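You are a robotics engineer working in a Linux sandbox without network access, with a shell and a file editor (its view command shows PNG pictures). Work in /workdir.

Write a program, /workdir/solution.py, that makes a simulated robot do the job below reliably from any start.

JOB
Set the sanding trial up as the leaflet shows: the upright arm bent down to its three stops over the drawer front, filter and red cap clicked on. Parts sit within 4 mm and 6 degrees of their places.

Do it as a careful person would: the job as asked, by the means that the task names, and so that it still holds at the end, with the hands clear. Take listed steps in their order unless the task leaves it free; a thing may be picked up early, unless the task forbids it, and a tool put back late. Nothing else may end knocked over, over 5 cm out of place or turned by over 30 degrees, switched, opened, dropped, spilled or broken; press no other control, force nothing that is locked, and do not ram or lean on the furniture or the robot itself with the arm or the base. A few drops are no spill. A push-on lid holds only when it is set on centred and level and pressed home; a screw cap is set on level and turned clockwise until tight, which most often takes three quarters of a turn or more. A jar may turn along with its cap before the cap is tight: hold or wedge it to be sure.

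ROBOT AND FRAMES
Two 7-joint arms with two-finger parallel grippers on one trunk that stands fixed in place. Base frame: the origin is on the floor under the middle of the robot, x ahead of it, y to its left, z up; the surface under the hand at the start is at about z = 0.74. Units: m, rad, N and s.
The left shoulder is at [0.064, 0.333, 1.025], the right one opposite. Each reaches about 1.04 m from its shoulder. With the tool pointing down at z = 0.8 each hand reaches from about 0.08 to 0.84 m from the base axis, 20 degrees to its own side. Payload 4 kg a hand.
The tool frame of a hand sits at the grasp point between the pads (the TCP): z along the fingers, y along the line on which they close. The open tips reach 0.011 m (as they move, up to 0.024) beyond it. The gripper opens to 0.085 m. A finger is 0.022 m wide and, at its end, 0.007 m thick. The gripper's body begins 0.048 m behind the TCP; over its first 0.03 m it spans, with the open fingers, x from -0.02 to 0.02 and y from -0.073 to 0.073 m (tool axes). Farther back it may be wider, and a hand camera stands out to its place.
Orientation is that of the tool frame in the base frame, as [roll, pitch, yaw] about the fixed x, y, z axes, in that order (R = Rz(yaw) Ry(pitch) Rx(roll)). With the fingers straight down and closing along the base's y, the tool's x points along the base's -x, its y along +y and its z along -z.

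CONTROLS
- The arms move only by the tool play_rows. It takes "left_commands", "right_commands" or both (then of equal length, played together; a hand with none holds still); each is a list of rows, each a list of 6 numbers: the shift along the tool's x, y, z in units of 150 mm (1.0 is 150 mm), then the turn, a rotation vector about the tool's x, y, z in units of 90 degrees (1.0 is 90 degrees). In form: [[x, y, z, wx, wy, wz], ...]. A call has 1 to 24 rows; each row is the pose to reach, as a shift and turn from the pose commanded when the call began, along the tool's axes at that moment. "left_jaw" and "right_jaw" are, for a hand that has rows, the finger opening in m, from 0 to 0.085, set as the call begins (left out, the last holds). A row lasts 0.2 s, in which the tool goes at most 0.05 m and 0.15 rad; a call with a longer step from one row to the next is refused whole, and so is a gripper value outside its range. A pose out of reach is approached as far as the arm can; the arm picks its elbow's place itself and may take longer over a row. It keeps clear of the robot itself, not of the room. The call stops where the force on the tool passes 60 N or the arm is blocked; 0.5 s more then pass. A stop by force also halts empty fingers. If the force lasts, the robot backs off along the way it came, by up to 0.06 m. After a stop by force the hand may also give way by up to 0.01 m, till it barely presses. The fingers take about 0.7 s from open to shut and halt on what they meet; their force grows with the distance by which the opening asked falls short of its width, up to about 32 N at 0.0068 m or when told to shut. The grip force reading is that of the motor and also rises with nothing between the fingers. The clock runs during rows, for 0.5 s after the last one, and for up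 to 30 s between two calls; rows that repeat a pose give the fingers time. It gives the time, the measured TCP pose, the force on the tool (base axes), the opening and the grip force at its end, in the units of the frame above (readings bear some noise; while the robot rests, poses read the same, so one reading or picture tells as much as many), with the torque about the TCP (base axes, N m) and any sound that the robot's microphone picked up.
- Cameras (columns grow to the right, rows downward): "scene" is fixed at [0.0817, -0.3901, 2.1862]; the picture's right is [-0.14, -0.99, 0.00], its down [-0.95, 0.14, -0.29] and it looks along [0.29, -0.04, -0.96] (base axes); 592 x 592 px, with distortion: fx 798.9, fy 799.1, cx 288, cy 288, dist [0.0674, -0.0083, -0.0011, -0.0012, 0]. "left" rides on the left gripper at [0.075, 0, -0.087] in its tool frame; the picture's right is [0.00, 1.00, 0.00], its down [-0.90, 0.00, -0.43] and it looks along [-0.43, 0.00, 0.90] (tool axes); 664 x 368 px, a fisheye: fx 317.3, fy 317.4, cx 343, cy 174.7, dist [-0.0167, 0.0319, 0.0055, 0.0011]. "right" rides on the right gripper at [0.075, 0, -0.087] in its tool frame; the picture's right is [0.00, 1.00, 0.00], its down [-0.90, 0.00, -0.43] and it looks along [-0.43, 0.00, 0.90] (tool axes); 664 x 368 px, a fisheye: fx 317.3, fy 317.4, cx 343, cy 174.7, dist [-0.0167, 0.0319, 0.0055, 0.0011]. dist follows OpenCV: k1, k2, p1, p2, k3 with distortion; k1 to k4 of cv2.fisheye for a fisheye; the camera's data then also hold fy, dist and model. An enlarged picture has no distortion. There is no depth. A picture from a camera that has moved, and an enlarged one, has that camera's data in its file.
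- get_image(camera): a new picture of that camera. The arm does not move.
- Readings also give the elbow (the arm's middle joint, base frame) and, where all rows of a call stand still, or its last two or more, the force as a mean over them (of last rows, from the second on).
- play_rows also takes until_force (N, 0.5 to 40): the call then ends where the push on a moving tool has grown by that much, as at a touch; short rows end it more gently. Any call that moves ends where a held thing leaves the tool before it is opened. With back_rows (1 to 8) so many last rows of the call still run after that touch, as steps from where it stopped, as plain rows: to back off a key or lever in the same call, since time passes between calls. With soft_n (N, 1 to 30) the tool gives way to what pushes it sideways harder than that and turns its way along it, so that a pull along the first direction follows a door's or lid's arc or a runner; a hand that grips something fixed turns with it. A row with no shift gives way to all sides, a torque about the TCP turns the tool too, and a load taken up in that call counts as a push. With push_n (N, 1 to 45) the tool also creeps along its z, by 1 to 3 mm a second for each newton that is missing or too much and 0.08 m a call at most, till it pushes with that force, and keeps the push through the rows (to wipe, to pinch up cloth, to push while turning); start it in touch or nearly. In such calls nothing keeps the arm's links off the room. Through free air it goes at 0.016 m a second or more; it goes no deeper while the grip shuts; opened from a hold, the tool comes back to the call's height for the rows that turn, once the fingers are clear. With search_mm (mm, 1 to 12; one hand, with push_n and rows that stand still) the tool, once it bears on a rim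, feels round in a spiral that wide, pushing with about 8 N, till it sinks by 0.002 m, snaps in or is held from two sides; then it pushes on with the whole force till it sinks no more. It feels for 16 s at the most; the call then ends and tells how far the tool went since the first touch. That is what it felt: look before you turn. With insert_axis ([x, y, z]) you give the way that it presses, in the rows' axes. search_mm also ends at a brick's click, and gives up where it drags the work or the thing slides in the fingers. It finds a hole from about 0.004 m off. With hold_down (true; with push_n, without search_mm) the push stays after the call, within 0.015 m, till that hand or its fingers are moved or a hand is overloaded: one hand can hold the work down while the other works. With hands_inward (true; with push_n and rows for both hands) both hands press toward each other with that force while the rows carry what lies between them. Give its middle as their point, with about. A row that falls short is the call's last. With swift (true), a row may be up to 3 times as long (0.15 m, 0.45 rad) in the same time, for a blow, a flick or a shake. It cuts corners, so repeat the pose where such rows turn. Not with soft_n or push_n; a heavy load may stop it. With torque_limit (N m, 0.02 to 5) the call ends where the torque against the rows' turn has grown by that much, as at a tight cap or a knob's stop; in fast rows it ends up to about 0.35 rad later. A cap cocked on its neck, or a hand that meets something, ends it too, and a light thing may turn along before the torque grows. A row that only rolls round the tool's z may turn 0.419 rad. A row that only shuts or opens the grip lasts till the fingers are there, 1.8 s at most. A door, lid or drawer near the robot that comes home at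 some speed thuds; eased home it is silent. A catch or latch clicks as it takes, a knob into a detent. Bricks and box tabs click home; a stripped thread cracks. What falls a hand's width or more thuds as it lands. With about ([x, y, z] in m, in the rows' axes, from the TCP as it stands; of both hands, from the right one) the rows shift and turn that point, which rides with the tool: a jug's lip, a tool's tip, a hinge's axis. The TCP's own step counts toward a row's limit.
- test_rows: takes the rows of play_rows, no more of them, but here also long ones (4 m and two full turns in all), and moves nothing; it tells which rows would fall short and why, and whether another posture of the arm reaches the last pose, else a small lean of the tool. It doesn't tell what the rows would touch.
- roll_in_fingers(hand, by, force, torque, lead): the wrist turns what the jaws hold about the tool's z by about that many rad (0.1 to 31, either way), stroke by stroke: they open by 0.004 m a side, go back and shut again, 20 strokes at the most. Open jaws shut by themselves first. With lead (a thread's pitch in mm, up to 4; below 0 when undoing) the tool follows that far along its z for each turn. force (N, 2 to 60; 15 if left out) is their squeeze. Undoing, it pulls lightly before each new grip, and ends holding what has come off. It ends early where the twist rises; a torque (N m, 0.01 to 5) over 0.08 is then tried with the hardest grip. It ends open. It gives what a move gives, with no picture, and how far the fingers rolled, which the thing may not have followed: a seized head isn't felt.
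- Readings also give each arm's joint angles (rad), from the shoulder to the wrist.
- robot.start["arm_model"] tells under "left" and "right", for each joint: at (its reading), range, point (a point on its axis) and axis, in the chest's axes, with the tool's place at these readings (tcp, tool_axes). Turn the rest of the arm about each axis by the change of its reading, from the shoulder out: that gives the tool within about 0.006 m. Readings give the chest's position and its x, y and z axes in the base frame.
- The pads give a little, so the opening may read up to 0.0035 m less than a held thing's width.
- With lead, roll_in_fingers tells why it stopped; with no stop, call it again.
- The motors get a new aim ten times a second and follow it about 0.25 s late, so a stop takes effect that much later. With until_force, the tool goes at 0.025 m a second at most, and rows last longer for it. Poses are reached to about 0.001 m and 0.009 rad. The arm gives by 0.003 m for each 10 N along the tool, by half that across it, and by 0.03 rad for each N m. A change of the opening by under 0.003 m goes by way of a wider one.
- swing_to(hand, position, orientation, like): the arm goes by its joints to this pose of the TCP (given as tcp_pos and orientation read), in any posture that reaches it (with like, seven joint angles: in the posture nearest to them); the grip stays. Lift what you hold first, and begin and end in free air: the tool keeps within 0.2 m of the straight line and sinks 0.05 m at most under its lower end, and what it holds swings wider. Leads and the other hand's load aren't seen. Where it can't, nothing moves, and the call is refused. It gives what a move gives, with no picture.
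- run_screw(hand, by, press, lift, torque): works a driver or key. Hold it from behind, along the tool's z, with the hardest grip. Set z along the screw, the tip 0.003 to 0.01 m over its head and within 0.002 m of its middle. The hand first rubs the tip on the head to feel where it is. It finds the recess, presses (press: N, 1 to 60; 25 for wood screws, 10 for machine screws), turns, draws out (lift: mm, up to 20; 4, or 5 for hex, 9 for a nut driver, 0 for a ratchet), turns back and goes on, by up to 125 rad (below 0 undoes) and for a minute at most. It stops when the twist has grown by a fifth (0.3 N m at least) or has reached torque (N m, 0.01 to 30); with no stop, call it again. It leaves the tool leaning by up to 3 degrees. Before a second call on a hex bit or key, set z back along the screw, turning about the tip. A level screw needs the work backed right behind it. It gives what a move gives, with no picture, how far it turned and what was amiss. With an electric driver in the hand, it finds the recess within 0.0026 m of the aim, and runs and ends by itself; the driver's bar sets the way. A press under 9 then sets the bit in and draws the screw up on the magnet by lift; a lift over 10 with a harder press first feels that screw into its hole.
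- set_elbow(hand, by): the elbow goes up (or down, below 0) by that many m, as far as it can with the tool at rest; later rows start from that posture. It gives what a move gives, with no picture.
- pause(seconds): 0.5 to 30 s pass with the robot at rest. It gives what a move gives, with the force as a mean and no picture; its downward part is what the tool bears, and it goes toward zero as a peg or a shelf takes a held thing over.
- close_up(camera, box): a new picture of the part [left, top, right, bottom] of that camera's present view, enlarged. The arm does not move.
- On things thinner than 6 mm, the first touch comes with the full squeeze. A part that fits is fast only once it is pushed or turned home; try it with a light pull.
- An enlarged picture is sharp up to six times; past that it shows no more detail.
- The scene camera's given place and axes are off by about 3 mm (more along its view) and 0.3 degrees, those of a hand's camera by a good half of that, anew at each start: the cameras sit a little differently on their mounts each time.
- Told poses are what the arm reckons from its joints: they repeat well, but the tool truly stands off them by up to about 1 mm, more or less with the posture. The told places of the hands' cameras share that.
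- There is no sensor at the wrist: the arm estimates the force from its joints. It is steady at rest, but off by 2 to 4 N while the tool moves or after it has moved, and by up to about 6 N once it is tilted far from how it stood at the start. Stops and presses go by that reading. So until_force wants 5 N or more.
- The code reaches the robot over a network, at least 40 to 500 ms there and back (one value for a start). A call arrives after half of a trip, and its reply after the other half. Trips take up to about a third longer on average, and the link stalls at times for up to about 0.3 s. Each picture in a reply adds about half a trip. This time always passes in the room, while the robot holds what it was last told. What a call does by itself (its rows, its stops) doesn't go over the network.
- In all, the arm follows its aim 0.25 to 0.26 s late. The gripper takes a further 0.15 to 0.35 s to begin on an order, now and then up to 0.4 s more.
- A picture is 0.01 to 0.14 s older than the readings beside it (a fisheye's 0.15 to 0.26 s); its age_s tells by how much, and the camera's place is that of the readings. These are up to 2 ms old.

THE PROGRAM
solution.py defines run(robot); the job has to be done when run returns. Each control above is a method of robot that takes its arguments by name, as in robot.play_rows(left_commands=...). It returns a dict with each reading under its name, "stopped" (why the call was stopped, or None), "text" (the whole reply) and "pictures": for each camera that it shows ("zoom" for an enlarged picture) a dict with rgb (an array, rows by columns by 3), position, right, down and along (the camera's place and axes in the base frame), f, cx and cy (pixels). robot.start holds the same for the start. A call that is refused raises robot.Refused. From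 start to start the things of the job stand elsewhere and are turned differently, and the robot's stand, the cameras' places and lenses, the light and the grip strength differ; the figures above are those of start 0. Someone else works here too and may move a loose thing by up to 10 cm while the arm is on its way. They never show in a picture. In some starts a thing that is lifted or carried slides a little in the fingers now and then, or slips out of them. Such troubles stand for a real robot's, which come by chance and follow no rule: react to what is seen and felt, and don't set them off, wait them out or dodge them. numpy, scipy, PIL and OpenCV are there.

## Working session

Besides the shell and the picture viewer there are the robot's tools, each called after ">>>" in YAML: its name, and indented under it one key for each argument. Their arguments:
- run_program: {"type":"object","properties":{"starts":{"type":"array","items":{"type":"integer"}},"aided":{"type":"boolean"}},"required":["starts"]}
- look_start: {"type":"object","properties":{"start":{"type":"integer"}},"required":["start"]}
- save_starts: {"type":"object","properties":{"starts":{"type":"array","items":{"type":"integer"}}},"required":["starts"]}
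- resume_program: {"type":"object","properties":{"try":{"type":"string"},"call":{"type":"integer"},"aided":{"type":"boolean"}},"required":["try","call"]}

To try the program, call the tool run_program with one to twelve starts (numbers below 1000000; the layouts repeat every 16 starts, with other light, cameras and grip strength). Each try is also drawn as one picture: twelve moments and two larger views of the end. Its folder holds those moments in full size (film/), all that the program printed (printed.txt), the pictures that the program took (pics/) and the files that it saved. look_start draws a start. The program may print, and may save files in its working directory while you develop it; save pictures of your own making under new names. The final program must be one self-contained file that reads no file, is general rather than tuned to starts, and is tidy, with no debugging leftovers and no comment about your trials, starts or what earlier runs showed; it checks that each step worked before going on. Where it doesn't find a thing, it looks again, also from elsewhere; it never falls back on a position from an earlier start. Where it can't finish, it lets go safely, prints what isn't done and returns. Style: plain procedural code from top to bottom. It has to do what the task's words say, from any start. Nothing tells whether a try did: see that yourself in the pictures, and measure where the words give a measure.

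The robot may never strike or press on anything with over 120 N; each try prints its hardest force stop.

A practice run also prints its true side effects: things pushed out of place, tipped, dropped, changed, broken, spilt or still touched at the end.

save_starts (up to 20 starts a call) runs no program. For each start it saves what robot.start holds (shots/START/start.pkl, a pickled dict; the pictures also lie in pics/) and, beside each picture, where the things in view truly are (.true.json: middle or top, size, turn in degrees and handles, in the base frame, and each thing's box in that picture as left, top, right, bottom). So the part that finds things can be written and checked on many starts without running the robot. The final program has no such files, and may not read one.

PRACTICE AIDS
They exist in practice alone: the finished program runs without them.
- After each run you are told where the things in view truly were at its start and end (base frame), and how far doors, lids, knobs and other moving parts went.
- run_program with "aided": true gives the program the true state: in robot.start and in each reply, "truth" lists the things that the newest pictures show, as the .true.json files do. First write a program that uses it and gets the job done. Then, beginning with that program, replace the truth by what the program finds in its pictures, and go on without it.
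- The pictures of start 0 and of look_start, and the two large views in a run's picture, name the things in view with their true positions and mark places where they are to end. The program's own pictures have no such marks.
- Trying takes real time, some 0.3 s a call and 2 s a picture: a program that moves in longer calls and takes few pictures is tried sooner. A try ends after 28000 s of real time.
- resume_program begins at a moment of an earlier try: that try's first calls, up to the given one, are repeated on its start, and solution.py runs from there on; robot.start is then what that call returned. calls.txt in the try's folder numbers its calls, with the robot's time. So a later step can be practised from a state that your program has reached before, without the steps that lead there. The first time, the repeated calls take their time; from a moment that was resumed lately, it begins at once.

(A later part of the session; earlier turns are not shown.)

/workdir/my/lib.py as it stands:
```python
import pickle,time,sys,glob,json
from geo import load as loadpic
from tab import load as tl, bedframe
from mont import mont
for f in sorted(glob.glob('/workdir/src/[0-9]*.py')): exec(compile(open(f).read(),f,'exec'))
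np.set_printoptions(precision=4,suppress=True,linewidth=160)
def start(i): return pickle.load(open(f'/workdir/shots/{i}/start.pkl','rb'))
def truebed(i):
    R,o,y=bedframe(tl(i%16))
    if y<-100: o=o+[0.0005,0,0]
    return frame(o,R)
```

```bash
cd /workdir && cat src/60_fit.py src/65_find.py
```

```text
# ---------------------------------------------------------------- measuring a part

def ramp(values, low, high):
    return np.clip((values - low) / (high - low), 0, 1)


def likeness(view, colour):
    """An image that steps up by about one on the way into a thing of this colour. Colours are
    taken relative to the grey of the bed."""
    if colour not in view.maps:
        raw = cv2.GaussianBlur(view.rgb.astype(np.float32), (0, 0), 1.2 if view.model is None else 0.6)
        red, green, blue = np.moveaxis(np.log((raw + 4) / S.greys[view.name]), 2, 0)
        warm, yellow = red - green, green - blue
        golden = ramp(yellow - 1.3 * warm, 0.25, 0.5)
        view.maps[colour] = {
            "orange": lambda: ramp(warm, 0.28, 0.52) * ramp(yellow - 0.68 * warm, -0.15, 0) * (1 - golden),
            "red": lambda: ramp(warm, 0.35, 0.7) * ramp(0.68 * warm - yellow, -0.1, 0.05),
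            "gold": lambda: np.maximum(golden, ramp(raw[..., :2].min(2), 235, 250)),
            "white": lambda: 2 * np.maximum(green, -0.4) - 6 * np.clip(yellow - 0.1, 0, 0.2),
            "black": lambda: np.maximum(-1.2 * green, -0.2) - 2.5 * np.clip(yellow, 0, 0.35),
            "primed": lambda: ramp(yellow, 0.03, 0.06) * ramp(yellow, 0.24, 0.16) * ramp(green, -0.6, -0.3),
            "paper": lambda: ramp(yellow, 0.3, 0.12),
            "beech": lambda: 2 * warm + 2 * yellow + green,
            "any": lambda: np.dstack([green, 2 * warm, 2 * yellow]),
        }[colour]().astype(np.float32)
    return view.maps[colour]


def outline(view, pieces, pose):
    """Points of the part that lie on its outline in this view, with the outline's normals."""
    points, normals = [], []
    for piece in pieces:
        pixels = project(view, apply(pose, piece))
        hull = cv2.convexHull(pixels.astype(np.float32), returnPoints=False)[:, 0]
        sides = pixels[np.roll(hull, -1)] - pixels[hull]
        ends = np.append(0, np.cumsum(np.linalg.norm(sides, axis=1) ** 0.8 + 1e-6))
        side, share = np.divmod(np.interp((np.arange(72) + 0.5) / 72 * ends[-1], ends, np.arange(len(ends))), 1)
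        side = side.astype(int)
        points.append(piece[hull[side]] + share[:, None] * (piece[np.roll(hull, -1)[side]] - piece[hull[side]]))
        normals.append(unit(sides[side] @ [[0, -1], [1, 0]]))
    return np.vstack(points), np.vstack(normals)


def profiles_across(view, colour, places, normals, reach):
    """How much the likeness drops, going outward, at offsets within reach of each place. Also
    returns those offsets, the places' pixels, and the pixels per metre there."""
    pixels = project(view, places)
    scale = view.focal[0] / np.linalg.norm(places - view.pose[:3, 3], axis=1)
    half = max(0.0004, 1.5 / scale.mean())
    offsets = np.linspace(-1, 1, 61) * (reach + half)
    probes = pixels[:, None] + normals[:, None] * (scale[:, None] * offsets)[..., None]
    values = cv2.remap(likeness(view, colour), probes.astype(np.float32), None, cv2.INTER_LINEAR,
                       borderMode=cv2.BORDER_REPLICATE)
    span = max(1, int(round(half / (offsets[1] - offsets[0]))))
    drops = cv2.blur(values[:, :-2 * span] - values[:, 2 * span:], (span // 2 * 2 + 1, 1))
    return drops, offsets[span:-span], pixels, scale


def find_edges(view, kind, pose, reach):
    """For points on the part's outline, the strongest edge within reach along the normal."""
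    points, normals = outline(view, kind.pieces, pose)
    drops, offsets, pixels, scale = profiles_across(view, kind.colour, apply(pose, points), normals, reach)
    miss = offsets[(drops * (1 - 0.2 * (offsets / offsets[-1]) ** 2)).argmax(1)]
    shown = inside(view, pixels, 3)
    return SimpleNamespace(points=points, normals=normals, scale=scale, miss=miss, shown=shown,
                           targets=pixels + normals * (scale * miss)[:, None],
                           weights=ramp(drops.max(1), 0.1, 0.35) * shown)


def support(view, kind, pose):
    """The share of the part's outline that the picture bears out."""
    edges = find_edges(view, kind, pose, 0.003 if view.model else 0.0015)
    near = np.exp(-(edges.miss / max(0.0006, 1.5 / edges.scale.mean())) ** 2)
    return (edges.weights * near).sum() / max(edges.shown.sum(), 0.6 * len(near))


def mark_support(view, kind, pose):
    """Above zero if the pins or the hole show where this pose would have them in view, else below."""
    if not kind.marks:
        return 0.0
    points, normals = outline(view, kind.marks, pose)
    drops, _, pixels, _ = profiles_across(view, "any", apply(pose, points), normals, 0.0007)
    body = cv2.convexHull(project(view, apply(pose, kind.pieces[0])).astype(np.float32))
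    beyond = np.array([cv2.pointPolygonTest(body, pixel.tolist(), True) < -4 for pixel in pixels])
    from_below = (view.pose[:3, 3] - pose[:3, 3]) @ pose[:3, 2] < -0.02
    shown = (beyond | from_below) & inside(view, pixels, 3)
    return np.mean(shown * (ramp(np.linalg.norm(drops, axis=2).max(1), 0.1, 0.4) - 0.55))


def fit_pose(views, kind, pose, reaches=(0.012, 0.008, 0.006, 0.004, 0.003, 0.002, 0.001, 0.001), prior=None):
    """Move the pose until the part's outline lies on the edges in all views; the prior, if any,
    gives further residuals for a pose. The arm is not quite where it reckons, so with several
    views each camera may shift a little. Returns the pose and the views so shifted."""
    about = frame(Z * kind.height / 2)
    shifts = np.zeros(2 * len(views))
    damping = np.diag([1e-2] * 3 + [4e-5] * 3 + [1e-2 if len(views) > 1 else 1e6] * len(shifts))

    def moved(change):
        places = (shifts + change[6:]).reshape(-1, 2) * 1e-3
        return (pose @ about @ small_move(change[:6]) @ np.linalg.inv(about),
                [SimpleNamespace(**{**vars(view), "pose": view.pose @ frame([*place, 0])})
                 for view, place in zip(views, places)])

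    def misses(change):
        there, cameras = moved(change)
        rows = [((project(camera, apply(there, edges.points)) - edges.targets) * edges.normals).sum(1)
                / edges.scale * 1e3 for camera, edges in zip(cameras, found)]
        return np.concatenate(rows + [2.5 * (shifts + change[6:]), prior(there) if prior else []])

    for reach in reaches:
        change = np.zeros(len(damping))
        found = [find_edges(camera, kind, pose, reach) for camera in moved(change)[1]]
        weights = np.concatenate([edges.weights for edges in found])
        start = misses(change)
        rates = np.column_stack([(misses(0.1 * step) - start) / 0.1 for step in np.eye(len(change))])
        for spread in np.array([1000, 700, 500, 350, 300, 300]) * reach:
            left = (start + rates @ change)[:len(weights)]
            trust = np.append(weights / (1 + (left / spread) ** 2), np.ones(len(start) - len(weights)))
            change = -np.linalg.solve(rates.T @ (rates * trust[:, None]) + damping, rates.T @ (trust * start))
        pose, cameras = moved(change)
        shifts = shifts + change[6:]
    return pose, cameras


def near_pose(pose, place, axes, shift, twist):
    """A prior: the point of the part at that place stays within about shift (m), and the part
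    turns by about twist (rad) at most, along and about each of the given axes."""
    local = apply(np.linalg.inv(pose), place)
    return lambda there: np.append((apply(there, local) - place) @ axes / shift,
                                   pose[:3, :3] @ turn_between(pose, there) @ axes / twist)


def first_guesses(kind, heading):
    """Orientations from which a fit reaches every way in which such a part may lie."""
    if kind.name == "fence":
        return [turn(Z * heading) @ turn(X * roll) for roll in np.arange(0, 360, 30) * DEG]
    if kind.length:
        return [turn(Z * heading)]
    tilt = (40 if kind.name == "ring" else 90) * DEG
    return [np.eye(4), turn(X * np.pi)] + [turn(Z * yaw) @ turn(X * tilt) for yaw in np.arange(0, 360, 45) * DEG]


def tidy_pose(kind, pose):
    """A round part's pose with its y level; one that is all but plumb is taken as plumb."""
    axis, centre = pose[:3, 2], apply(pose, Z * kind.height / 2)
    if kind.length:
        return pose
    tilt = np.arccos(np.clip(abs(axis[2]) if kind.name == "ring" else axis[2], -1, 1))
    if np.sin(tilt) < np.sin(6 * DEG):
        axes = frame(axes=S.bed[:3, :3]) @ turn(Y * np.pi * (tilt > 1))
    else:
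        axis = axis * np.sign(axis[2]) if kind.name == "ring" else axis
        axes = turn(Z * np.arctan2(axis[1], axis[0])) @ turn(Y * tilt)
    return frame(centre) @ axes @ frame(-Z * kind.height / 2)


def rate_fit(views, kind, guess, solids):
    """Fit a resting part from this first pose; returns a score of about one at best, and the pose."""
    pose, cameras = fit_pose(views, kind, guess)
    afloat = distances(apply(pose, corners(kind)), solids).min()
    score = np.mean([support(view, kind, pose) + 0.6 * mark_support(view, kind, pose) for view in cameras])
    return score - 0.25 * ramp(afloat, 0.0015, 0.006), tidy_pose(kind, pose)


def best_fit(views, kind, place, orientations, solids):
    """The likeliest pose of a part seen about there, its score, and its lead over the best fit
    that points another way."""
    fits, places, anchor = [], [place + Z * rise for rise in (-0.008, 0, 0.008)], kind.pieces[0].mean(0)
    for _ in range(2):
        fits += [rate_fit(views, kind, frame(there) @ axes @ frame(-anchor), solids)
                 for there in places for axes in orientations]
        score, pose = max(fits, key=lambda fit: fit[0])
        anchor = Z * kind.height / 2
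        places = [apply(pose, anchor)]
    rival = max([value for value, there in fits if there[:3, 2] @ pose[:3, 2] < np.cos(30 * DEG)], default=0)
    return pose, score, score - rival


# ---------------------------------------------------------------- finding things on the bench

SURVEY_SPOTS = [(0.27, -0.07), (0.2, 0.13), (0.0, 0.08), (-0.02, -0.1), (-0.3, -0.05), (-0.28, 0.1)]
LEAFLET = SimpleNamespace(colour="paper", height=0.0, pieces=[squared((0.21, 0.04, 0)) + Y * 0.04])
RAIL = SimpleNamespace(colour="beech", height=0.0, pieces=[squared((0.023, 0.1, 0.009))])


def look_over(spots):
    """A wide picture of each spot, from another side than the last times."""
    views = []
    for spot in spots:
        origins = S.overlooked.setdefault(spot, [])
        try:
            hand = go_look(on_bed([*spot, BED_Z] + circle(0.06, 6)), [0.34, 0.40], 20 * DEG, origins[-3:])
        except Trouble:
            continue
        views.append(snapshot(hand))
        origins.append(views[-1].pose[:3, 3])
    return views


def fit_flat(views, shape, guesses):
    """The best score and pose for a thing that can only shift and turn on the table."""
    fits = []
    for guess in guesses:
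        prior = near_pose(guess, guess[:3, 3], np.eye(3), [0.1, 0.1, 1e-5], [1e-4, 1e-4, 1])
        pose, cameras = fit_pose(views, shape, guess, (0.02, 0.015, 0.01, 0.006, 0.004, 0.003), prior)
        fits.append((sum(support(view, shape, pose) for view in cameras), pose))
    return max(fits, key=lambda fit: fit[0])


def find_neighbours(views):
    """Measure where the leaflet and the nearest door rail stand, to keep clear of them."""
    lean = turn(X * 60 * DEG)
    score, pose = fit_flat(views, LEAFLET, [S.bed @ frame([x, y, TABLE_Z]) @ lean
                                            for x in (-0.12, -0.06, 0) for y in (0.155, 0.18, 0.205)])
    if score > 0.6:
        S.leaflets = [pose @ lean.T]
    score, pose = fit_flat(views, RAIL, [S.bed @ frame([x, y, TABLE_Z + 0.009])
                                         for x in (0.3, 0.322, 0.344) for y in (0.16, 0.185, 0.21)])
    if score > 0.6:
        S.rail = pose


def blobs(view, kind):
    """Patches of the picture that may be a part of this kind."""
    image = likeness(view, "primed" if kind.colour == "white" else kind.colour)
    mask = cv2.morphologyEx(np.uint8(image > 0.45), cv2.MORPH_OPEN, np.ones((3, 3)))
    level = 0.748 + kind.pieces[0][:, 2].mean()
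    tall = leaflet_solids() + sum(link_solids(S.bend), [])
    found = []
    for contour in cv2.findContours(mask, cv2.RETR_LIST, cv2.CHAIN_APPROX_NONE)[0]:
        pixels = contour[:, 0].astype(float)
        if len(pixels) < 12 or not inside(view, pixels, 2).all() or cv2.contourArea(contour, True) > 0:
            continue
        rim = np.float32(at_height(view, pixels, level)[:, :2] * 1e3)
        (x, y), sides, angle = cv2.minAreaRect(rim)
        place = np.array([x / 1e3, y / 1e3, level])
        sight, local = unit(place - view.pose[:3, 3]), in_bed(place)
        area = cv2.contourArea(rim) * -sight[2]
        if (kind.area[0] < area < kind.area[1] and (max(sides) > 90) == bool(kind.length) and sight[2] < -0.6
                and -0.5 < local[0] < 0.48 and -0.22 < local[1] < 0.33
                and not hidden(view.pose[:3, 3], place + sight * (0.755 - level) / sight[2], tall, 0)[0]):
            found.append(SimpleNamespace(place=place, sight=sight, area=area,
                                         heading=(angle + 90 * (sides[1] > sides[0])) * DEG))
    return sorted(found, key=lambda blob: -blob.area)


def candidates(views, kind):
    """Places and headings at which a part of this kind seems to lie; the plainest first."""
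    found = sorted(sum((blobs(view, kind) for view in views), []), key=lambda blob: -blob.area)
    groups = []
    while found:
        near = [np.linalg.norm(blob.place - found[0].place) < max(0.02, kind.length / 3, 0.7 * kind.width)
                for blob in found]
        groups.append([blob for blob, close in zip(found, near) if close])
        found = [blob for blob, close in zip(found, near) if not close]
    places = []
    for group in sorted(groups, key=lambda group: -sum(blob.area for blob in group)):
        across = [np.eye(3) - 0.98 * np.outer(blob.sight, blob.sight) for blob in group]
        places.append((np.linalg.solve(sum(across), sum(a @ blob.place for a, blob in zip(across, group))),
                       group[0].heading))
    return places


def measure(kind, place, orientations, skip=()):
    """The pose of the part seen about there, from two or three close views; None if it isn't there."""
    points = place + apply(orientations[0], circle(0.012, 4) + np.outer([1, 0, -1, 0], X * 0.4 * kind.length))
    views = []
    for slant in np.array([33, 45, 45]) * DEG:
        hand = go_look(points, [0.22, 0.28, 0.33], slant, [view.pose[:3, 3] for view in views], skip=skip)
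        views.append(close_up(hand, points, 0.035 if kind.height > 0.03 else 0.025))
        if len(views) > 1:
            pose, score, lead = best_fit(views, kind, place, orientations, scene_solids(skip))
            score = score / (0.75 if kind.name == "filter" else 1)
            if score < 0.35 or (score > 0.72 and lead > 0.1):
                break
    return pose if score > 0.58 else None


def is_known(kind, place):
    return any(part.kind is kind and distances(place, [part_solid(part)])[0] < 0.006 for part in S.parts)


def missing(kind):
    return kind.count - sum(part.kind is kind for part in S.parts)


def take_stock(views):
    """Measure the parts that these wide pictures show and that are not yet known."""
    queue = []
    for kind in KINDS.values():
        fresh = [(place, heading) for place, heading in candidates(views, kind) if not is_known(kind, place)]
        queue += [(max(rank + 1 - missing(kind), 0), -in_bed(place)[0], kind, place, heading)
                  for rank, (place, heading) in enumerate(fresh[:missing(kind) + 3])]
    for _, _, kind, place, heading in sorted(queue, key=lambda entry: entry[:2]):
        if missing(kind) and not is_known(kind, place):
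            try:
                pose = measure(kind, place, first_guesses(kind, heading))
            except Trouble:
                continue
            if pose is not None and not is_known(kind, apply(pose, Z * kind.height / 2)):
                S.parts.append(SimpleNamespace(kind=kind, pose=pose, placed=False, in_hand=None))


def search_for(kind):
    """Look for a loose part of this kind: first round where one was last seen, then everywhere."""
    x, y, _ = np.round(in_bed(S.last_seen), 2)
    for spots in ([(x, y), (x, y)], SURVEY_SPOTS, SURVEY_SPOTS + [(0.38, 0.0), (-0.15, 0.0)]):
        take_stock(look_over(spots))
        if parts_of(kind, False):
            return
    raise Trouble(f"no loose {kind.name} is to be seen")
```

```bash
cd /workdir && cat src/70_plan.py src/dev_log.py src/dev_push.py; cat my/t17.py my/fake.py
```

```text
# ---------------------------------------------------------------- planning a carry

PLAY = 0.010
SPINS = np.array([turn(Z * angle) for angle in np.arange(0, 360, 15) * DEG])
STAGE_SPOTS = [(-0.045, -0.03, BED_Z), (-0.1, 0.055, BED_Z), (0.0, 0.055, BED_Z), (0.085, -0.065, BED_Z),
               (-0.215, -0.07, BOARD_Z), (-0.215, 0.0, BOARD_Z), (-0.215, 0.07, BOARD_Z)]


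def seats(kind):
    """The places where the next part of this kind belongs."""
    head = link_frames(STOPS)[2]
    if kind.name == "fence":
        places = [on_bed(FENCE_HOLES.mean(0))]
    elif kind.name == "dog":
        places = [hole for hole in on_bed(DOG_HOLES)
                  if all(np.linalg.norm(dog.pose[:3, 3] - hole) > 0.01 for dog in parts_of(kind, True))]
    elif kind.name == "drawer front":
        places = [on_bed(NEST)]
    elif kind.name == "filter":
        places = [apply(head, [0.062, 0, 0.061])]
    else:
        places = [apply(head, -Z * (0.024 + KINDS["ring"].height * len(parts_of(KINDS["ring"], True))))]
    return np.array([frame(place, S.bed[:3, :3]) for place in places])


def final_goals(kind):
    """Poses in which to let go of the part. The drawer front is let go a little above its seat,
    because the fence is in the way of the fingers."""
    poses = (seats(kind)[:, None] @ SPINS[::12 if kind.length else 1]).reshape(-1, 4, 4)
    return frame(Z * 0.005 * (kind.name == "drawer front")) @ poses


def attitudes(kind):
    """The ways in which the part can rest on the bench, in groups, the nearest to upright first."""
    quarter = np.pi / 2
    if kind.name == "fence":
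        return [[turn(Y * quarter), turn(-Y * quarter)], [turn(X * quarter), turn(-X * quarter), turn(X * np.pi)]]
    if kind.name in ("drawer front", "ring"):
        return [[np.eye(4)]]
    groups = [[np.eye(4)], [turn(Y * quarter), turn(Y * quarter) @ turn(Z * np.pi)], [turn(Y * np.pi)]]
    return groups[1:] if kind.name == "dog" else groups


def stage_goals(part, group):
    """Poses at free spots in which the part can be put down to be gripped anew."""
    points, solids, poses = corners(part.kind), scene_solids([part]), []
    for spot in on_bed(STAGE_SPOTS):
        for axes in (frame(axes=S.bed[:3, :3]) @ SPINS[:, None] @ np.array(group)).reshape(-1, 4, 4):
            pose = axes @ frame(-Z * part.kind.height / 2)
            pose = shifted(pose, spot - Z * apply(pose, points)[:, 2].min())
            under = apply(pose, points) * [1, 1, 0] + Z * spot[2]
            if (distances(under + Z * 0.012, solids).min() > 0.0115
                    and np.mean(distances(under, solids).min(1) < 0.001) > 0.9):
                poses.append(pose)
    return np.reshape(poses, (-1, 4, 4))


def stances(part):
    """Poses in which the part may be taken to lie, with their costs: a round part at any spin,
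    the fence also a little rolled, since the closing fingers roll it."""
    if not part.kind.length:
        return part.pose @ SPINS, np.zeros(len(SPINS))
    rolls = np.array([0, -8, 8, -16, 16][:5 if part.kind.name == "fence" else 1])
    about = frame(Z * part.kind.height / 2)
    return np.array([part.pose @ about @ turn(X * roll * DEG) @ np.linalg.inv(about) for roll in rolls]), 0.07 * abs(rolls)


def pinches(kind):
    """(cost, frame, pitch) for the ways to pinch a part; the fingers close along the frame's y."""
    waist = Z * np.mean(kind.waist)
    if not kind.length:
        return [(0, frame(waist), pitch) for pitch in np.arange(-180, 180, 15) * DEG]
    if kind.name == "drawer front":
        return [(0, frame(waist) @ spin, pitch * DEG) for spin in SPINS[::12] for pitch in (-15, 0, 15)]
    return [(25 * abs(x), frame(waist + X * x) @ turn(X * roll) @ spin, pitch)
            for x in (0, -0.025, 0.025) for roll in np.arange(0, 360, 45) * DEG for spin in SPINS[::12]
            for pitch in np.arange(-75, 76, 15) * DEG]


def awkwardness(poses):
    """The cost of the tool leaning, and more so of one finger standing lower than the other."""
    tilt, slope = np.arccos(np.clip(-poses[..., 2, 2], -1, 1)), np.abs(poses[..., 2, 1])
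    return np.where((tilt < 95 * DEG) & (slope < 0.3), (tilt / (45 * DEG)) ** 2 + 6 * slope, np.inf)


def jaw_balls(width):
    """The hand, both opened round a thing of this width and shut on it."""
    shut = hand_balls(width - 0.003)
    return np.vstack([hand_balls(width + PLAY), shut[shut[:, 3] == 0]])


def grips(part, goals, solids):
    """Ways to hold the part that suit both where it lies and one of the goals, the cheapest first."""
    kind, solids, found = part.kind, np.array(solids), []
    sideways, depth = np.reshape(np.meshgrid(np.arange(-8, 9, 2), np.arange(-5, 13)), (2, -1)) * 1e-3
    for cost, pinch, pitch in pinches(kind):
        hold = pinch @ tool_axes(0, pitch)
        ends = [(poses @ hold, costs + awkwardness(poses @ hold)) for poses, costs in (stances(part), (goals, 0))]
        if any(np.isinf(costs).all() for _, costs in ends):
            continue
        width = np.ptp(np.vstack(kind.pieces) @ hold[:3, 1])
        balls, reach = jaw_balls(width), tip_reach(width)
        line = np.linspace(-0.5, 0.5, 15)[:, None] * np.ptp(kind.waist) * tool_axes(0, pitch)[2, :3]
        cover = (ramp(0.011 - np.abs(line[:, :1] - sideways), 0, 0.002) * ramp(depth - line[:, 2:], -0.0005, 0.001)).mean(0)
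        keep = (cover > 0.3) & (depth < line[:, 2].max() + 0.006)
        offsets = np.array([frame([x, 0, z - reach]) for x, z in zip(sideways[keep], depth[keep])])
        own = cost - 4 * np.log(cover[keep]) + 60 * np.abs(sideways[keep]) - 40 * depth[keep]
        totals = own.copy()
        for poses, costs in ends:
            gaps = hand_gaps(poses @ frame(-Z * reach), balls, solids)
            rank = np.argsort(costs + crowding(gaps + 0.004, -0.006))[:10]
            near = gaps[rank].min(0) < max(0.025, gaps[rank].min() + 0.001)
            totals += (costs[rank, None] + crowding(hand_gaps(poses[rank, None] @ offsets, balls, solids[near]))).min(0)
        best = np.argmin(totals)
        in_hand = np.linalg.inv(hold @ offsets[best])
        palm = balls[balls[:, 3] > 0.01]
        room = np.linalg.norm(apply(in_hand, corners(kind))[:, None] - palm[:, :3], axis=2) - palm[:, 3]
        if np.isfinite(totals[best]) and room.min() > -0.002:
            found.append(SimpleNamespace(total=totals[best], cost=own[best], in_hand=in_hand, width=width))
    return sorted(found, key=lambda grip: grip.total)


def hover(pose, balls, rise):
    lowest = (apply(pose, balls[:, :3])[:, 2] - balls[:, 3]).min()
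    return shifted(pose, Z * max(rise, HOVER_Z - lowest))


def grip_options(kind, grip, poses, costs, loaded_first):
    """For each pose of the part, the tool's path: in along its own axis and straight up with the
    part, or the other way round."""
    balls = hand_balls(grip.width + PLAY)
    loaded = np.vstack([balls, load_balls(SimpleNamespace(kind=kind, in_hand=grip.in_hand))])
    tools = poses @ np.linalg.inv(grip.in_hand)
    options = []
    for pose, there, cost in zip(poses, tools, costs + awkwardness(tools)):
        if np.isfinite(cost):
            back = there @ frame(-Z * 0.035)
            path = [hover(back, balls, 0.025), back, there, shifted(there, Z * 0.025), hover(there, loaded, 0.06)]
            options.append(SimpleNamespace(cost=cost, pose=pose, path=path[::-1] if loaded_first else path))
    return options


def plan_carry(part, goals):
    """The cheapest grip, pick-up and put-down that bring the part to one of the goals, or None."""
    if not len(goals):
        return None
    solids, best = scene_solids([part]), None
    for grip in grips(part, goals, solids)[:16]:
        if best is not None and grip.total > best.bound:
            break
        balls = jaw_balls(grip.width)
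        for hand in S.hands:
            pick = choose(grip_options(part.kind, grip, *stances(part), False), balls, solids, [hand])
            put = pick and choose(grip_options(part.kind, grip, goals, 0, True), balls, solids, [hand])
            if put and (best is None or grip.cost + pick.total + put.total < best.total):
                total = grip.cost + pick.total + put.total
                best = SimpleNamespace(total=total, bound=total - 2.0, hand=hand, grip=grip, pick=pick, put=put)
    return best


def plan_way(part, depth=2):
    """The first carry on a way to the part's seat, with at most so many new grips on that way."""
    carry = plan_carry(part, final_goals(part.kind))
    if carry is not None:
        carry.final, carry.goals = True, final_goals(part.kind)
        return carry
    for level, group in enumerate(attitudes(part.kind) * (depth > 0)):
        goals = stage_goals(part, group)
        for _ in range(4):
            carry = plan_carry(part, goals)
            if carry is None:
                break
            alike = np.einsum("nij,ij->n", goals[:, :3, :3], carry.put.pose[:3, :3]) > 1 + 2 * np.cos(40 * DEG)
            staged = SimpleNamespace(**{**vars(part), "pose": carry.put.pose})
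            known, S.parts = S.parts, [staged if one is part else one for one in S.parts]
            onward = plan_way(staged, min(depth - 1, level))
            S.parts = known
            if onward is not None:
                carry.final, carry.goals = False, carry.put.pose[None]
                return carry
            goals = goals[~alike]
    return None


import time, pickle, traceback
_log = open("log.txt", "w")
_t0 = time.time()
np.set_printoptions(precision=4, suppress=True, linewidth=200)
def log(*a):
    print(f"[{time.time()-_t0:5.0f}|{S.reading['clock'] if hasattr(S,'reading') else 0:5.0f}]", *a, file=_log, flush=True)
TRUTH = {}
class Spy:
    def __init__(self, robot):
        self.robot, self.start, self.Refused, self.n = robot, robot.start, robot.Refused, 0
        self.keep(robot.start)
    def keep(self, r):
        for t in r.get("truth") or []:
            TRUTH[(t["name"], tuple(t["centre"]))] = t
    def __getattr__(self, name):
        def call(**k):
            t = time.time()
            self.n += 1
            try:
                r = getattr(self.robot, name)(**k)
            except self.Refused as e:
                log(f"#{self.n}", name, "REFUSED", e); raise
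            self.keep(r)
            if r.get("truth") is not None: self.truth = r["truth"]
            h = k.get("hand") or k.get("camera") or ("left" if "left_commands" in k else "right")
            extra = ""
            if name == "swing_to":
                extra = f"{np.round(k['position'],3)} q {np.round(k['like'],2)} dq {np.abs(np.array(r[h+'_joint angles'])-k['like']).max():.2f}"
            if name == "play_rows":
                extra = f"n{len(k[h+'_commands'])} { {a:b for a,b in k.items() if 'commands' not in a} } at {in_bed(np.array(r[h+'_tcp_pos'])) if S.bed is not None else ''} F {r[h+'_force']} open {r[h+'_opening']} grip {r[h+'_finger_force']}"
            std = ("left_", "right_", "clock", "chest", "truth", "pictures", "text", "stopped", "arm_model", "left joints", "right joints")
            odd = {a: b for a, b in r.items() if not a.startswith(std)}
            log(f"#{self.n}", name, h, extra, r.get("stopped") or "", odd or "", f"{time.time()-t:.1f}s")
            return r
        return call
def part_solid(p): return solid(frame(p.pos),[0,0,0.03],0.02)
def angles():
    r=S.robot.get_image(camera='scene')
    a={t['name']:t['now'] for t in r['truth'] if 'now' in t}
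    return a
def go(path,opening=0.0,solids=None,hands=None):
    ch=choose(path,opening,solids if solids is not None else scene_solids(),hands or S.hands,least=-1)
    travel(ch.hand,ch.posture); set_jaw(ch.hand,opening); return ch
def run(robot):
    wake_up(Spy(robot)); find_bed()
    S.hands=HANDS
    for h in HANDS: park(h)
    S.hands=['right']; calibrate('right')
    log('bed',S.bed[:3,3],S.mounts['right'][:3,3])
    for spot,z in ():
        for pitch in ((0,45,-45) if z==BED_Z else (0,)):
            opts=[]
            for yaw in np.arange(0,360,90)*DEG:
                A=frame(axes=S.bed[:3,:3])@tool_axes(yaw,pitch*DEG)
                low=min(apply(A,[x,0,tip_reach(0)])[2] for x in (-.011,.011))
                p=on_bed([*spot,z])-Z*low
                opts.append(SimpleNamespace(cost=0,path=[shifted(A,p+Z*.05),shifted(A,p+Z*.004)]))
            ch=go(opts); settle(ch.hand,ch.path[1])
            f0=np.array(S.reading['right_force'])
            r=glide(ch.hand,shifted(ch.path[1],-Z*.012),step=.001,until_force=6)
            log('TOUCH',z,pitch,'dz',(tool('right')[2,3]-ch.path[1][2,3]+.004)*1e3,'F',np.array(r['right_force'])-f0, r['text'][:600] if pitch==0 and z==BED_Z else '')
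            glide(ch.hand,ch.path[0])
    # pushes
    for name,pt in (('pad',[0.122+0.04,-0.03,1.162]),('wrist',[0.122+0.023,0.065,1.072]),('elbow',[0.122+0.025,0.021,0.947])):
        a=angles(); S.bend=np.radians([a['upper arm link'],a['forearm link'],a['sander head']]); log(name,a)
        j=dict(pad=2,wrist=1,elbow=0)[name]; L=link_frames(S.bend)[j]
        loc=[[0.025,0.021,0.145],[0.023,0.065,0.125],[0.04,0,0.09]][j]
        opts=[]
        for yaw,pitch in ((0,-60),(180,60),(0,-80),(180,80),(0,-45),(180,45)):
            A=frame(axes=L[:3,:3])@tool_axes(yaw*DEG,pitch*DEG)
            if A[:3,2]@L[:3,0]>0: A=frame(axes=L[:3,:3])@tool_axes(yaw*DEG,-pitch*DEG)
            c=min([apply(A,[x,0,tip_reach(0)]) for x in (-.011,.011)],key=lambda c:c@L[:3,0])
            p=apply(L,loc)-c
            opts.append(SimpleNamespace(cost=0,path=[shifted(A,p+L[:3,0]*.05),shifted(A,p+L[:3,0]*.006)]))
        ch=go(opts); settle(ch.hand,ch.path[1]); f0=np.array(S.reading['right_force'])
        for k in range(1,6):
            r=glide(ch.hand,shifted(ch.path[1],-L[:3,0]*.006*k),step=.002,until_force=30)
            log('PUSH',name,k,(np.array(r['right_force'])-f0)@S.bed[:3,:3],angles())
        glide(ch.hand,ch.path[0])
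    log('end',angles())
import sys; sys.path.insert(0,'my')
exec(open('my/lib.py').read()); exec(open('my/data.py').read()); exec(open('my/fake.py').read())
for i in map(int,sys.argv[1:]):
    wake_up(Fake(start(i))); find_bed(); S.bed=truebed(i); T=tl(i)
    for h in HANDS: S.reading.update(S.robot.state(h,S.parked[h]))
    S.hands=[h for h in HANDS if np.linalg.norm((S.arms[h].points[0]-on_bed(NEST))[:2])<0.8]
    lf=[t for t in T if t['name']=='leaflet']
    if lf: S.leaflets=[frame([*lf[0]['centre'][:2],TABLE_Z])@turn(Z*lf[0]['yaw']*DEG)@frame(-Y*.096)]
    rl=[t for t in T if t['name']=='door rail']
    S.rail=S.bed@frame([0.322,0.185,TABLE_Z+0.009])
    if rl: S.rail=frame(min(rl,key=lambda t:np.linalg.norm(t['centre']-S.rail[:3,3]))['centre'],S.bed[:3,:3])
    S.parts=truth_parts(i); print('start',i,S.hands,len(S.parts))
    for k in KINDS.values():
        if k.name=='filter': S.bend=STOPS.copy()
        for part in sorted(parts_of(k,False),key=lambda p:p.pose[2,2]):
            o=f'   {k.name} tilt {np.degrees(np.arccos(np.clip(part.pose[2,2],-1,1))):.0f}:'
            while not part.placed:
                t0=time.time(); c=plan_way(part)
                if c is None: o+=' NO WAY'; break
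                tl_=lambda p:np.degrees(np.arccos(np.clip(-p[2,2],-1,1)))
                tip=apply(np.linalg.inv(c.grip.in_hand),Z*tip_reach(c.grip.width))*1e3
                o+=f" [{c.hand[0]} {tl_(c.pick.path[2]):.0f}>{tl_(c.put.path[2]):.0f} tip{tip.round().astype(int)} c{c.total:.1f} {time.time()-t0:.0f}s]"
                part.pose=c.put.pose; part.placed=c.final
                if c.final and k.name=='drawer front': part.pose=shifted(part.pose,-Z*.005)
            print(o,flush=True)
# kinematic stand-in for the robot, for testing the planner offline
class Fake:
    class Refused(Exception): pass
    def __init__(self,st): self.start=st; self.calls=[]; self.travel=0
    def state(self,h,q):
        T=chain(h,q[None])[0][0]
        self.travel+=np.abs(q-joints(h)).max()
        return {'stopped':None,h+'_joint angles':list(q),h+'_tcp_pos':list(T[:3,3]),h+'_orientation':list(Rotation.from_matrix(T[:3,:3]).as_euler('xyz'))}
    def swing_to(self,hand,position,orientation,like):
        self.calls.append(('swing',hand,np.round(like,2))); return self.state(hand,np.array(like))
    def play_rows(self,**k):
        h='left' if 'left_commands' in k else 'right'
        T=tool(h); q=joints(h)[None]
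        for r in k[h+'_commands']:
            r=np.array(r); q,ok=follow(h,q,(T@frame(r[:3]*.15)@turn(r[3:]*np.pi/2))[None])
        self.calls.append(('rows',h)); r=self.state(h,q[0])
        if h+'_jaw' in k: r[h+'_opening']=k[h+'_jaw']
        return r
```

```bash
cd /workdir && cat my/lib.py my/data.py my/mont.py src/dev_collect.py; ls runs/009_start3 runs/007_start0 runs/006_start4 runs/002_start1/pics | head -80; cat shots/0/*scene.true.json 2>/dev/null | head -c 3000
```

```text
import pickle,time,sys,glob,json
from geo import load as loadpic
from tab import load as tl, bedframe
from mont import mont
for f in sorted(glob.glob('/workdir/src/[0-9]*.py')): exec(compile(open(f).read(),f,'exec'))
np.set_printoptions(precision=4,suppress=True,linewidth=160)
def start(i): return pickle.load(open(f'/workdir/shots/{i}/start.pkl','rb'))
def truebed(i):
    R,o,y=bedframe(tl(i%16))
    if y<-100: o=o+[0.0005,0,0]
    return frame(o,R)
# loads a dev_collect run as views
import pickle,glob,os,re
def load_run(d):
    D=pickle.load(open(d+'/data.pkl','rb'))
    files=sorted(f for f in glob.glob(d+'/pics/*.png') if not os.path.basename(f).startswith('000'))
    calls=[int(l.split()[0]) for l in open(d+'/calls.txt') if 'close_up' in l or 'get_image' in l]
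    assert len(calls)==len(files),(len(calls),len(files))
    D['file']=dict(zip(calls,files))
    return D
def view_of(D,n,name=None):
    f=D['file'][n]; name=name or re.findall(r'_(\w+)\.png',os.path.basename(f))[0]
    S.mounts=D['mounts']
    v=as_view(loadpic(f),name); v.file=f
    return v
def whites(D):
    S.bed=D['bed']; wb={}
    for n,si in zip(sorted(D['file']),D['sight']):
        v=view_of(D,n,si[1]); c=np.median(sample(v,v.rgb,apply(S.bed,grid((-.11,.02),(-.06,0),BED_Z,.004))).reshape(-1,3),0)
        wb.setdefault(si[1],[]).append(c)
    return wb
NAMES={'bench dog':'dog','back fence':'fence','primed drawer front':'drawer front','ring weight':'ring','keeper cap':'cap','dust filter':'filter'}
def overlay(v,kind,pose,crop=True):
    im=v.rgb[...,::-1].copy()
    p,n=outline(v,kind.pieces,pose); px=project(v,apply(pose,p))
    for q in px: cv2.circle(im,tuple((q*16).astype(int)),20,(0,255,0),-1,cv2.LINE_AA,4)
    if crop:
        c=(px.min(0)+px.max(0))/2; h=np.ptp(px,axis=0).max()*.62
        M=np.array([[1,0,h-c[0]],[0,1,h-c[1]]])*(200/h); im=cv2.warpAffine(im,M,(400,400),flags=cv2.INTER_LINEAR)
    return im
def setup(D):
    wb=whites(D); S.greys={h:np.median(c,0)+4 for h,c in wb.items()}
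def recal(D):
    S.bed=D['bed']; S.mounts=D['mounts']; S.sightings=[]
    for n,(_,name,told,h,p,f,c) in zip(sorted(D['file']),D['sight']):
        v=view_of(D,n,name); h=h.copy(); h[:,2]=BED_Z; S.sightings.append((v,h,p))
    adjust_cameras(); D['bed']=S.bed
def prep(d):
    D=load_run(d); recal(D); setup(D); S.parts=[]; S.bend=np.zeros(3)
    S.rail=S.bed@frame([0.322,0.185,TABLE_Z+0.009]); S.leaflets=[S.bed@frame([-0.05,0.19,TABLE_Z])]
    return D
def truth_parts(i):
    """parts with poses from the saved truth (orientation of tilted parts guessed)"""
    out=[]
    for t in tl(i):
        if t['name'] not in NAMES: continue
        k=KINDS[NAMES[t['name']]]; tilt=t['tilt']*DEG; A=turn(Z*t['yaw']*DEG)@turn(X*tilt)
        if k.name=='fence' and tilt<.3: A=turn(Z*t['yaw']*DEG)
        p=frame(t['centre'])@A@frame(-Z*(0 if k.name in('dog','fence') else k.height/2))
        out.append(SimpleNamespace(kind=k,pose=tidy_pose(k,p),placed=False,in_hand=None))
    return out
import cv2,numpy as np,sys
def mont(ims,out,cols=2,size=None):
    ims=[cv2.imread(i) if isinstance(i,str) else i for i in ims]
    if size: ims=[cv2.resize(i,(size,int(size*i.shape[0]/i.shape[1])),interpolation=cv2.INTER_AREA) for i in ims]
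    h=max(i.shape[0] for i in ims); w=max(i.shape[1] for i in ims)
    rows=-(-len(ims)//cols)
    g=np.zeros((rows*h,cols*w,3),np.uint8)
    for k,i in enumerate(ims): g[k//cols*h:k//cols*h+i.shape[0],k%cols*w:k%cols*w+i.shape[1]]=i
    cv2.imwrite(out,g)
if __name__=='__main__':
    mont(sys.argv[4:],sys.argv[1],int(sys.argv[2]),int(sys.argv[3]) or None)
def part_solid(p): return solid(frame(p.pos),[0,0,0.03],0.02)
def run(robot):
    wake_up(Spy(robot)); find_bed()
    log('bed',S.bed[:3,3])
    S.hands=HANDS
    order=sorted(HANDS,key=lambda h:-np.linalg.norm(S.arms[h].points[0]-on_bed(NEST)))
    for h in order: park(h)
    S.hands=[h for h in order if np.linalg.norm((S.arms[h].points[0]-on_bed(NEST))[:2])<0.8 and calibrate(h)]
    log('hands',S.hands,'bed',S.bed[:3,3],np.degrees(turn_between(np.eye(4),S.bed)[2]),[(S.mounts[h][:3,3]*1e3,turn_between(np.eye(4),S.mounts[h])*1e3) for h in HANDS])
    data=dict(bed=S.bed,mounts=S.mounts,survey=[],parts=[],sight=[(S.robot.n,v.name,v.told,h,p,v.focal,v.centre) for v,h,p in S.sightings])
    for spot in[(0.27,-0.06),(0.2,0.14),(0.03,0.1),(-0.02,-0.1),(-0.3,0)]:
        h=go_look(on_bed(np.array([*spot,BED_Z])+circle(0.06,6)),[0.34,0.40],20*DEG); snapshot(h); data['survey'].append(S.robot.n)
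    S.robot.get_image(camera='scene')
    for t in list(TRUTH.values()):
        if t['name'] not in('bench dog','back fence','primed drawer front','ring weight','keeper cap','dust filter'): continue
        if t['name']=='bench dog' and t['tilt']==0 and any(p[0]['name']=='bench dog' and p[0]['tilt']==0 for p in data['parts']): continue
        c=np.array(t['centre']); big=t['size'][0]>0.1; o=[]; ns=[]
        try:
            for k in range(2):
                h=go_look(c+[0,0,0.01]+circle(0.06 if big else 0.012,4),[0.22,0.28],35*DEG,o)
                v=close_up(h,c,0.09 if big else 0.035); o.append(v.pose[:3,3]); ns.append((S.robot.n,h))
        except Trouble as e: log('TROUBLE',e,t['name'])
        data['parts'].append((t,ns))
    data['truth']=TRUTH
    pickle.dump(data,open('data.pkl','wb'))
    log('end')
runs/002_start1/pics:
000_left.json
000_left.png
000_right.json
000_right.png
000_scene.json
000_scene.png

runs/006_start4:
calls.txt
film
film.png
pics
printed.txt
solution.py

runs/007_start0:
calls.txt
data.pkl
film
film.png
log.txt
pics
printed.txt
solution.py

runs/009_start3:
calls.txt
film
film.png
log.txt
pics
printed.txt
solution.py
```

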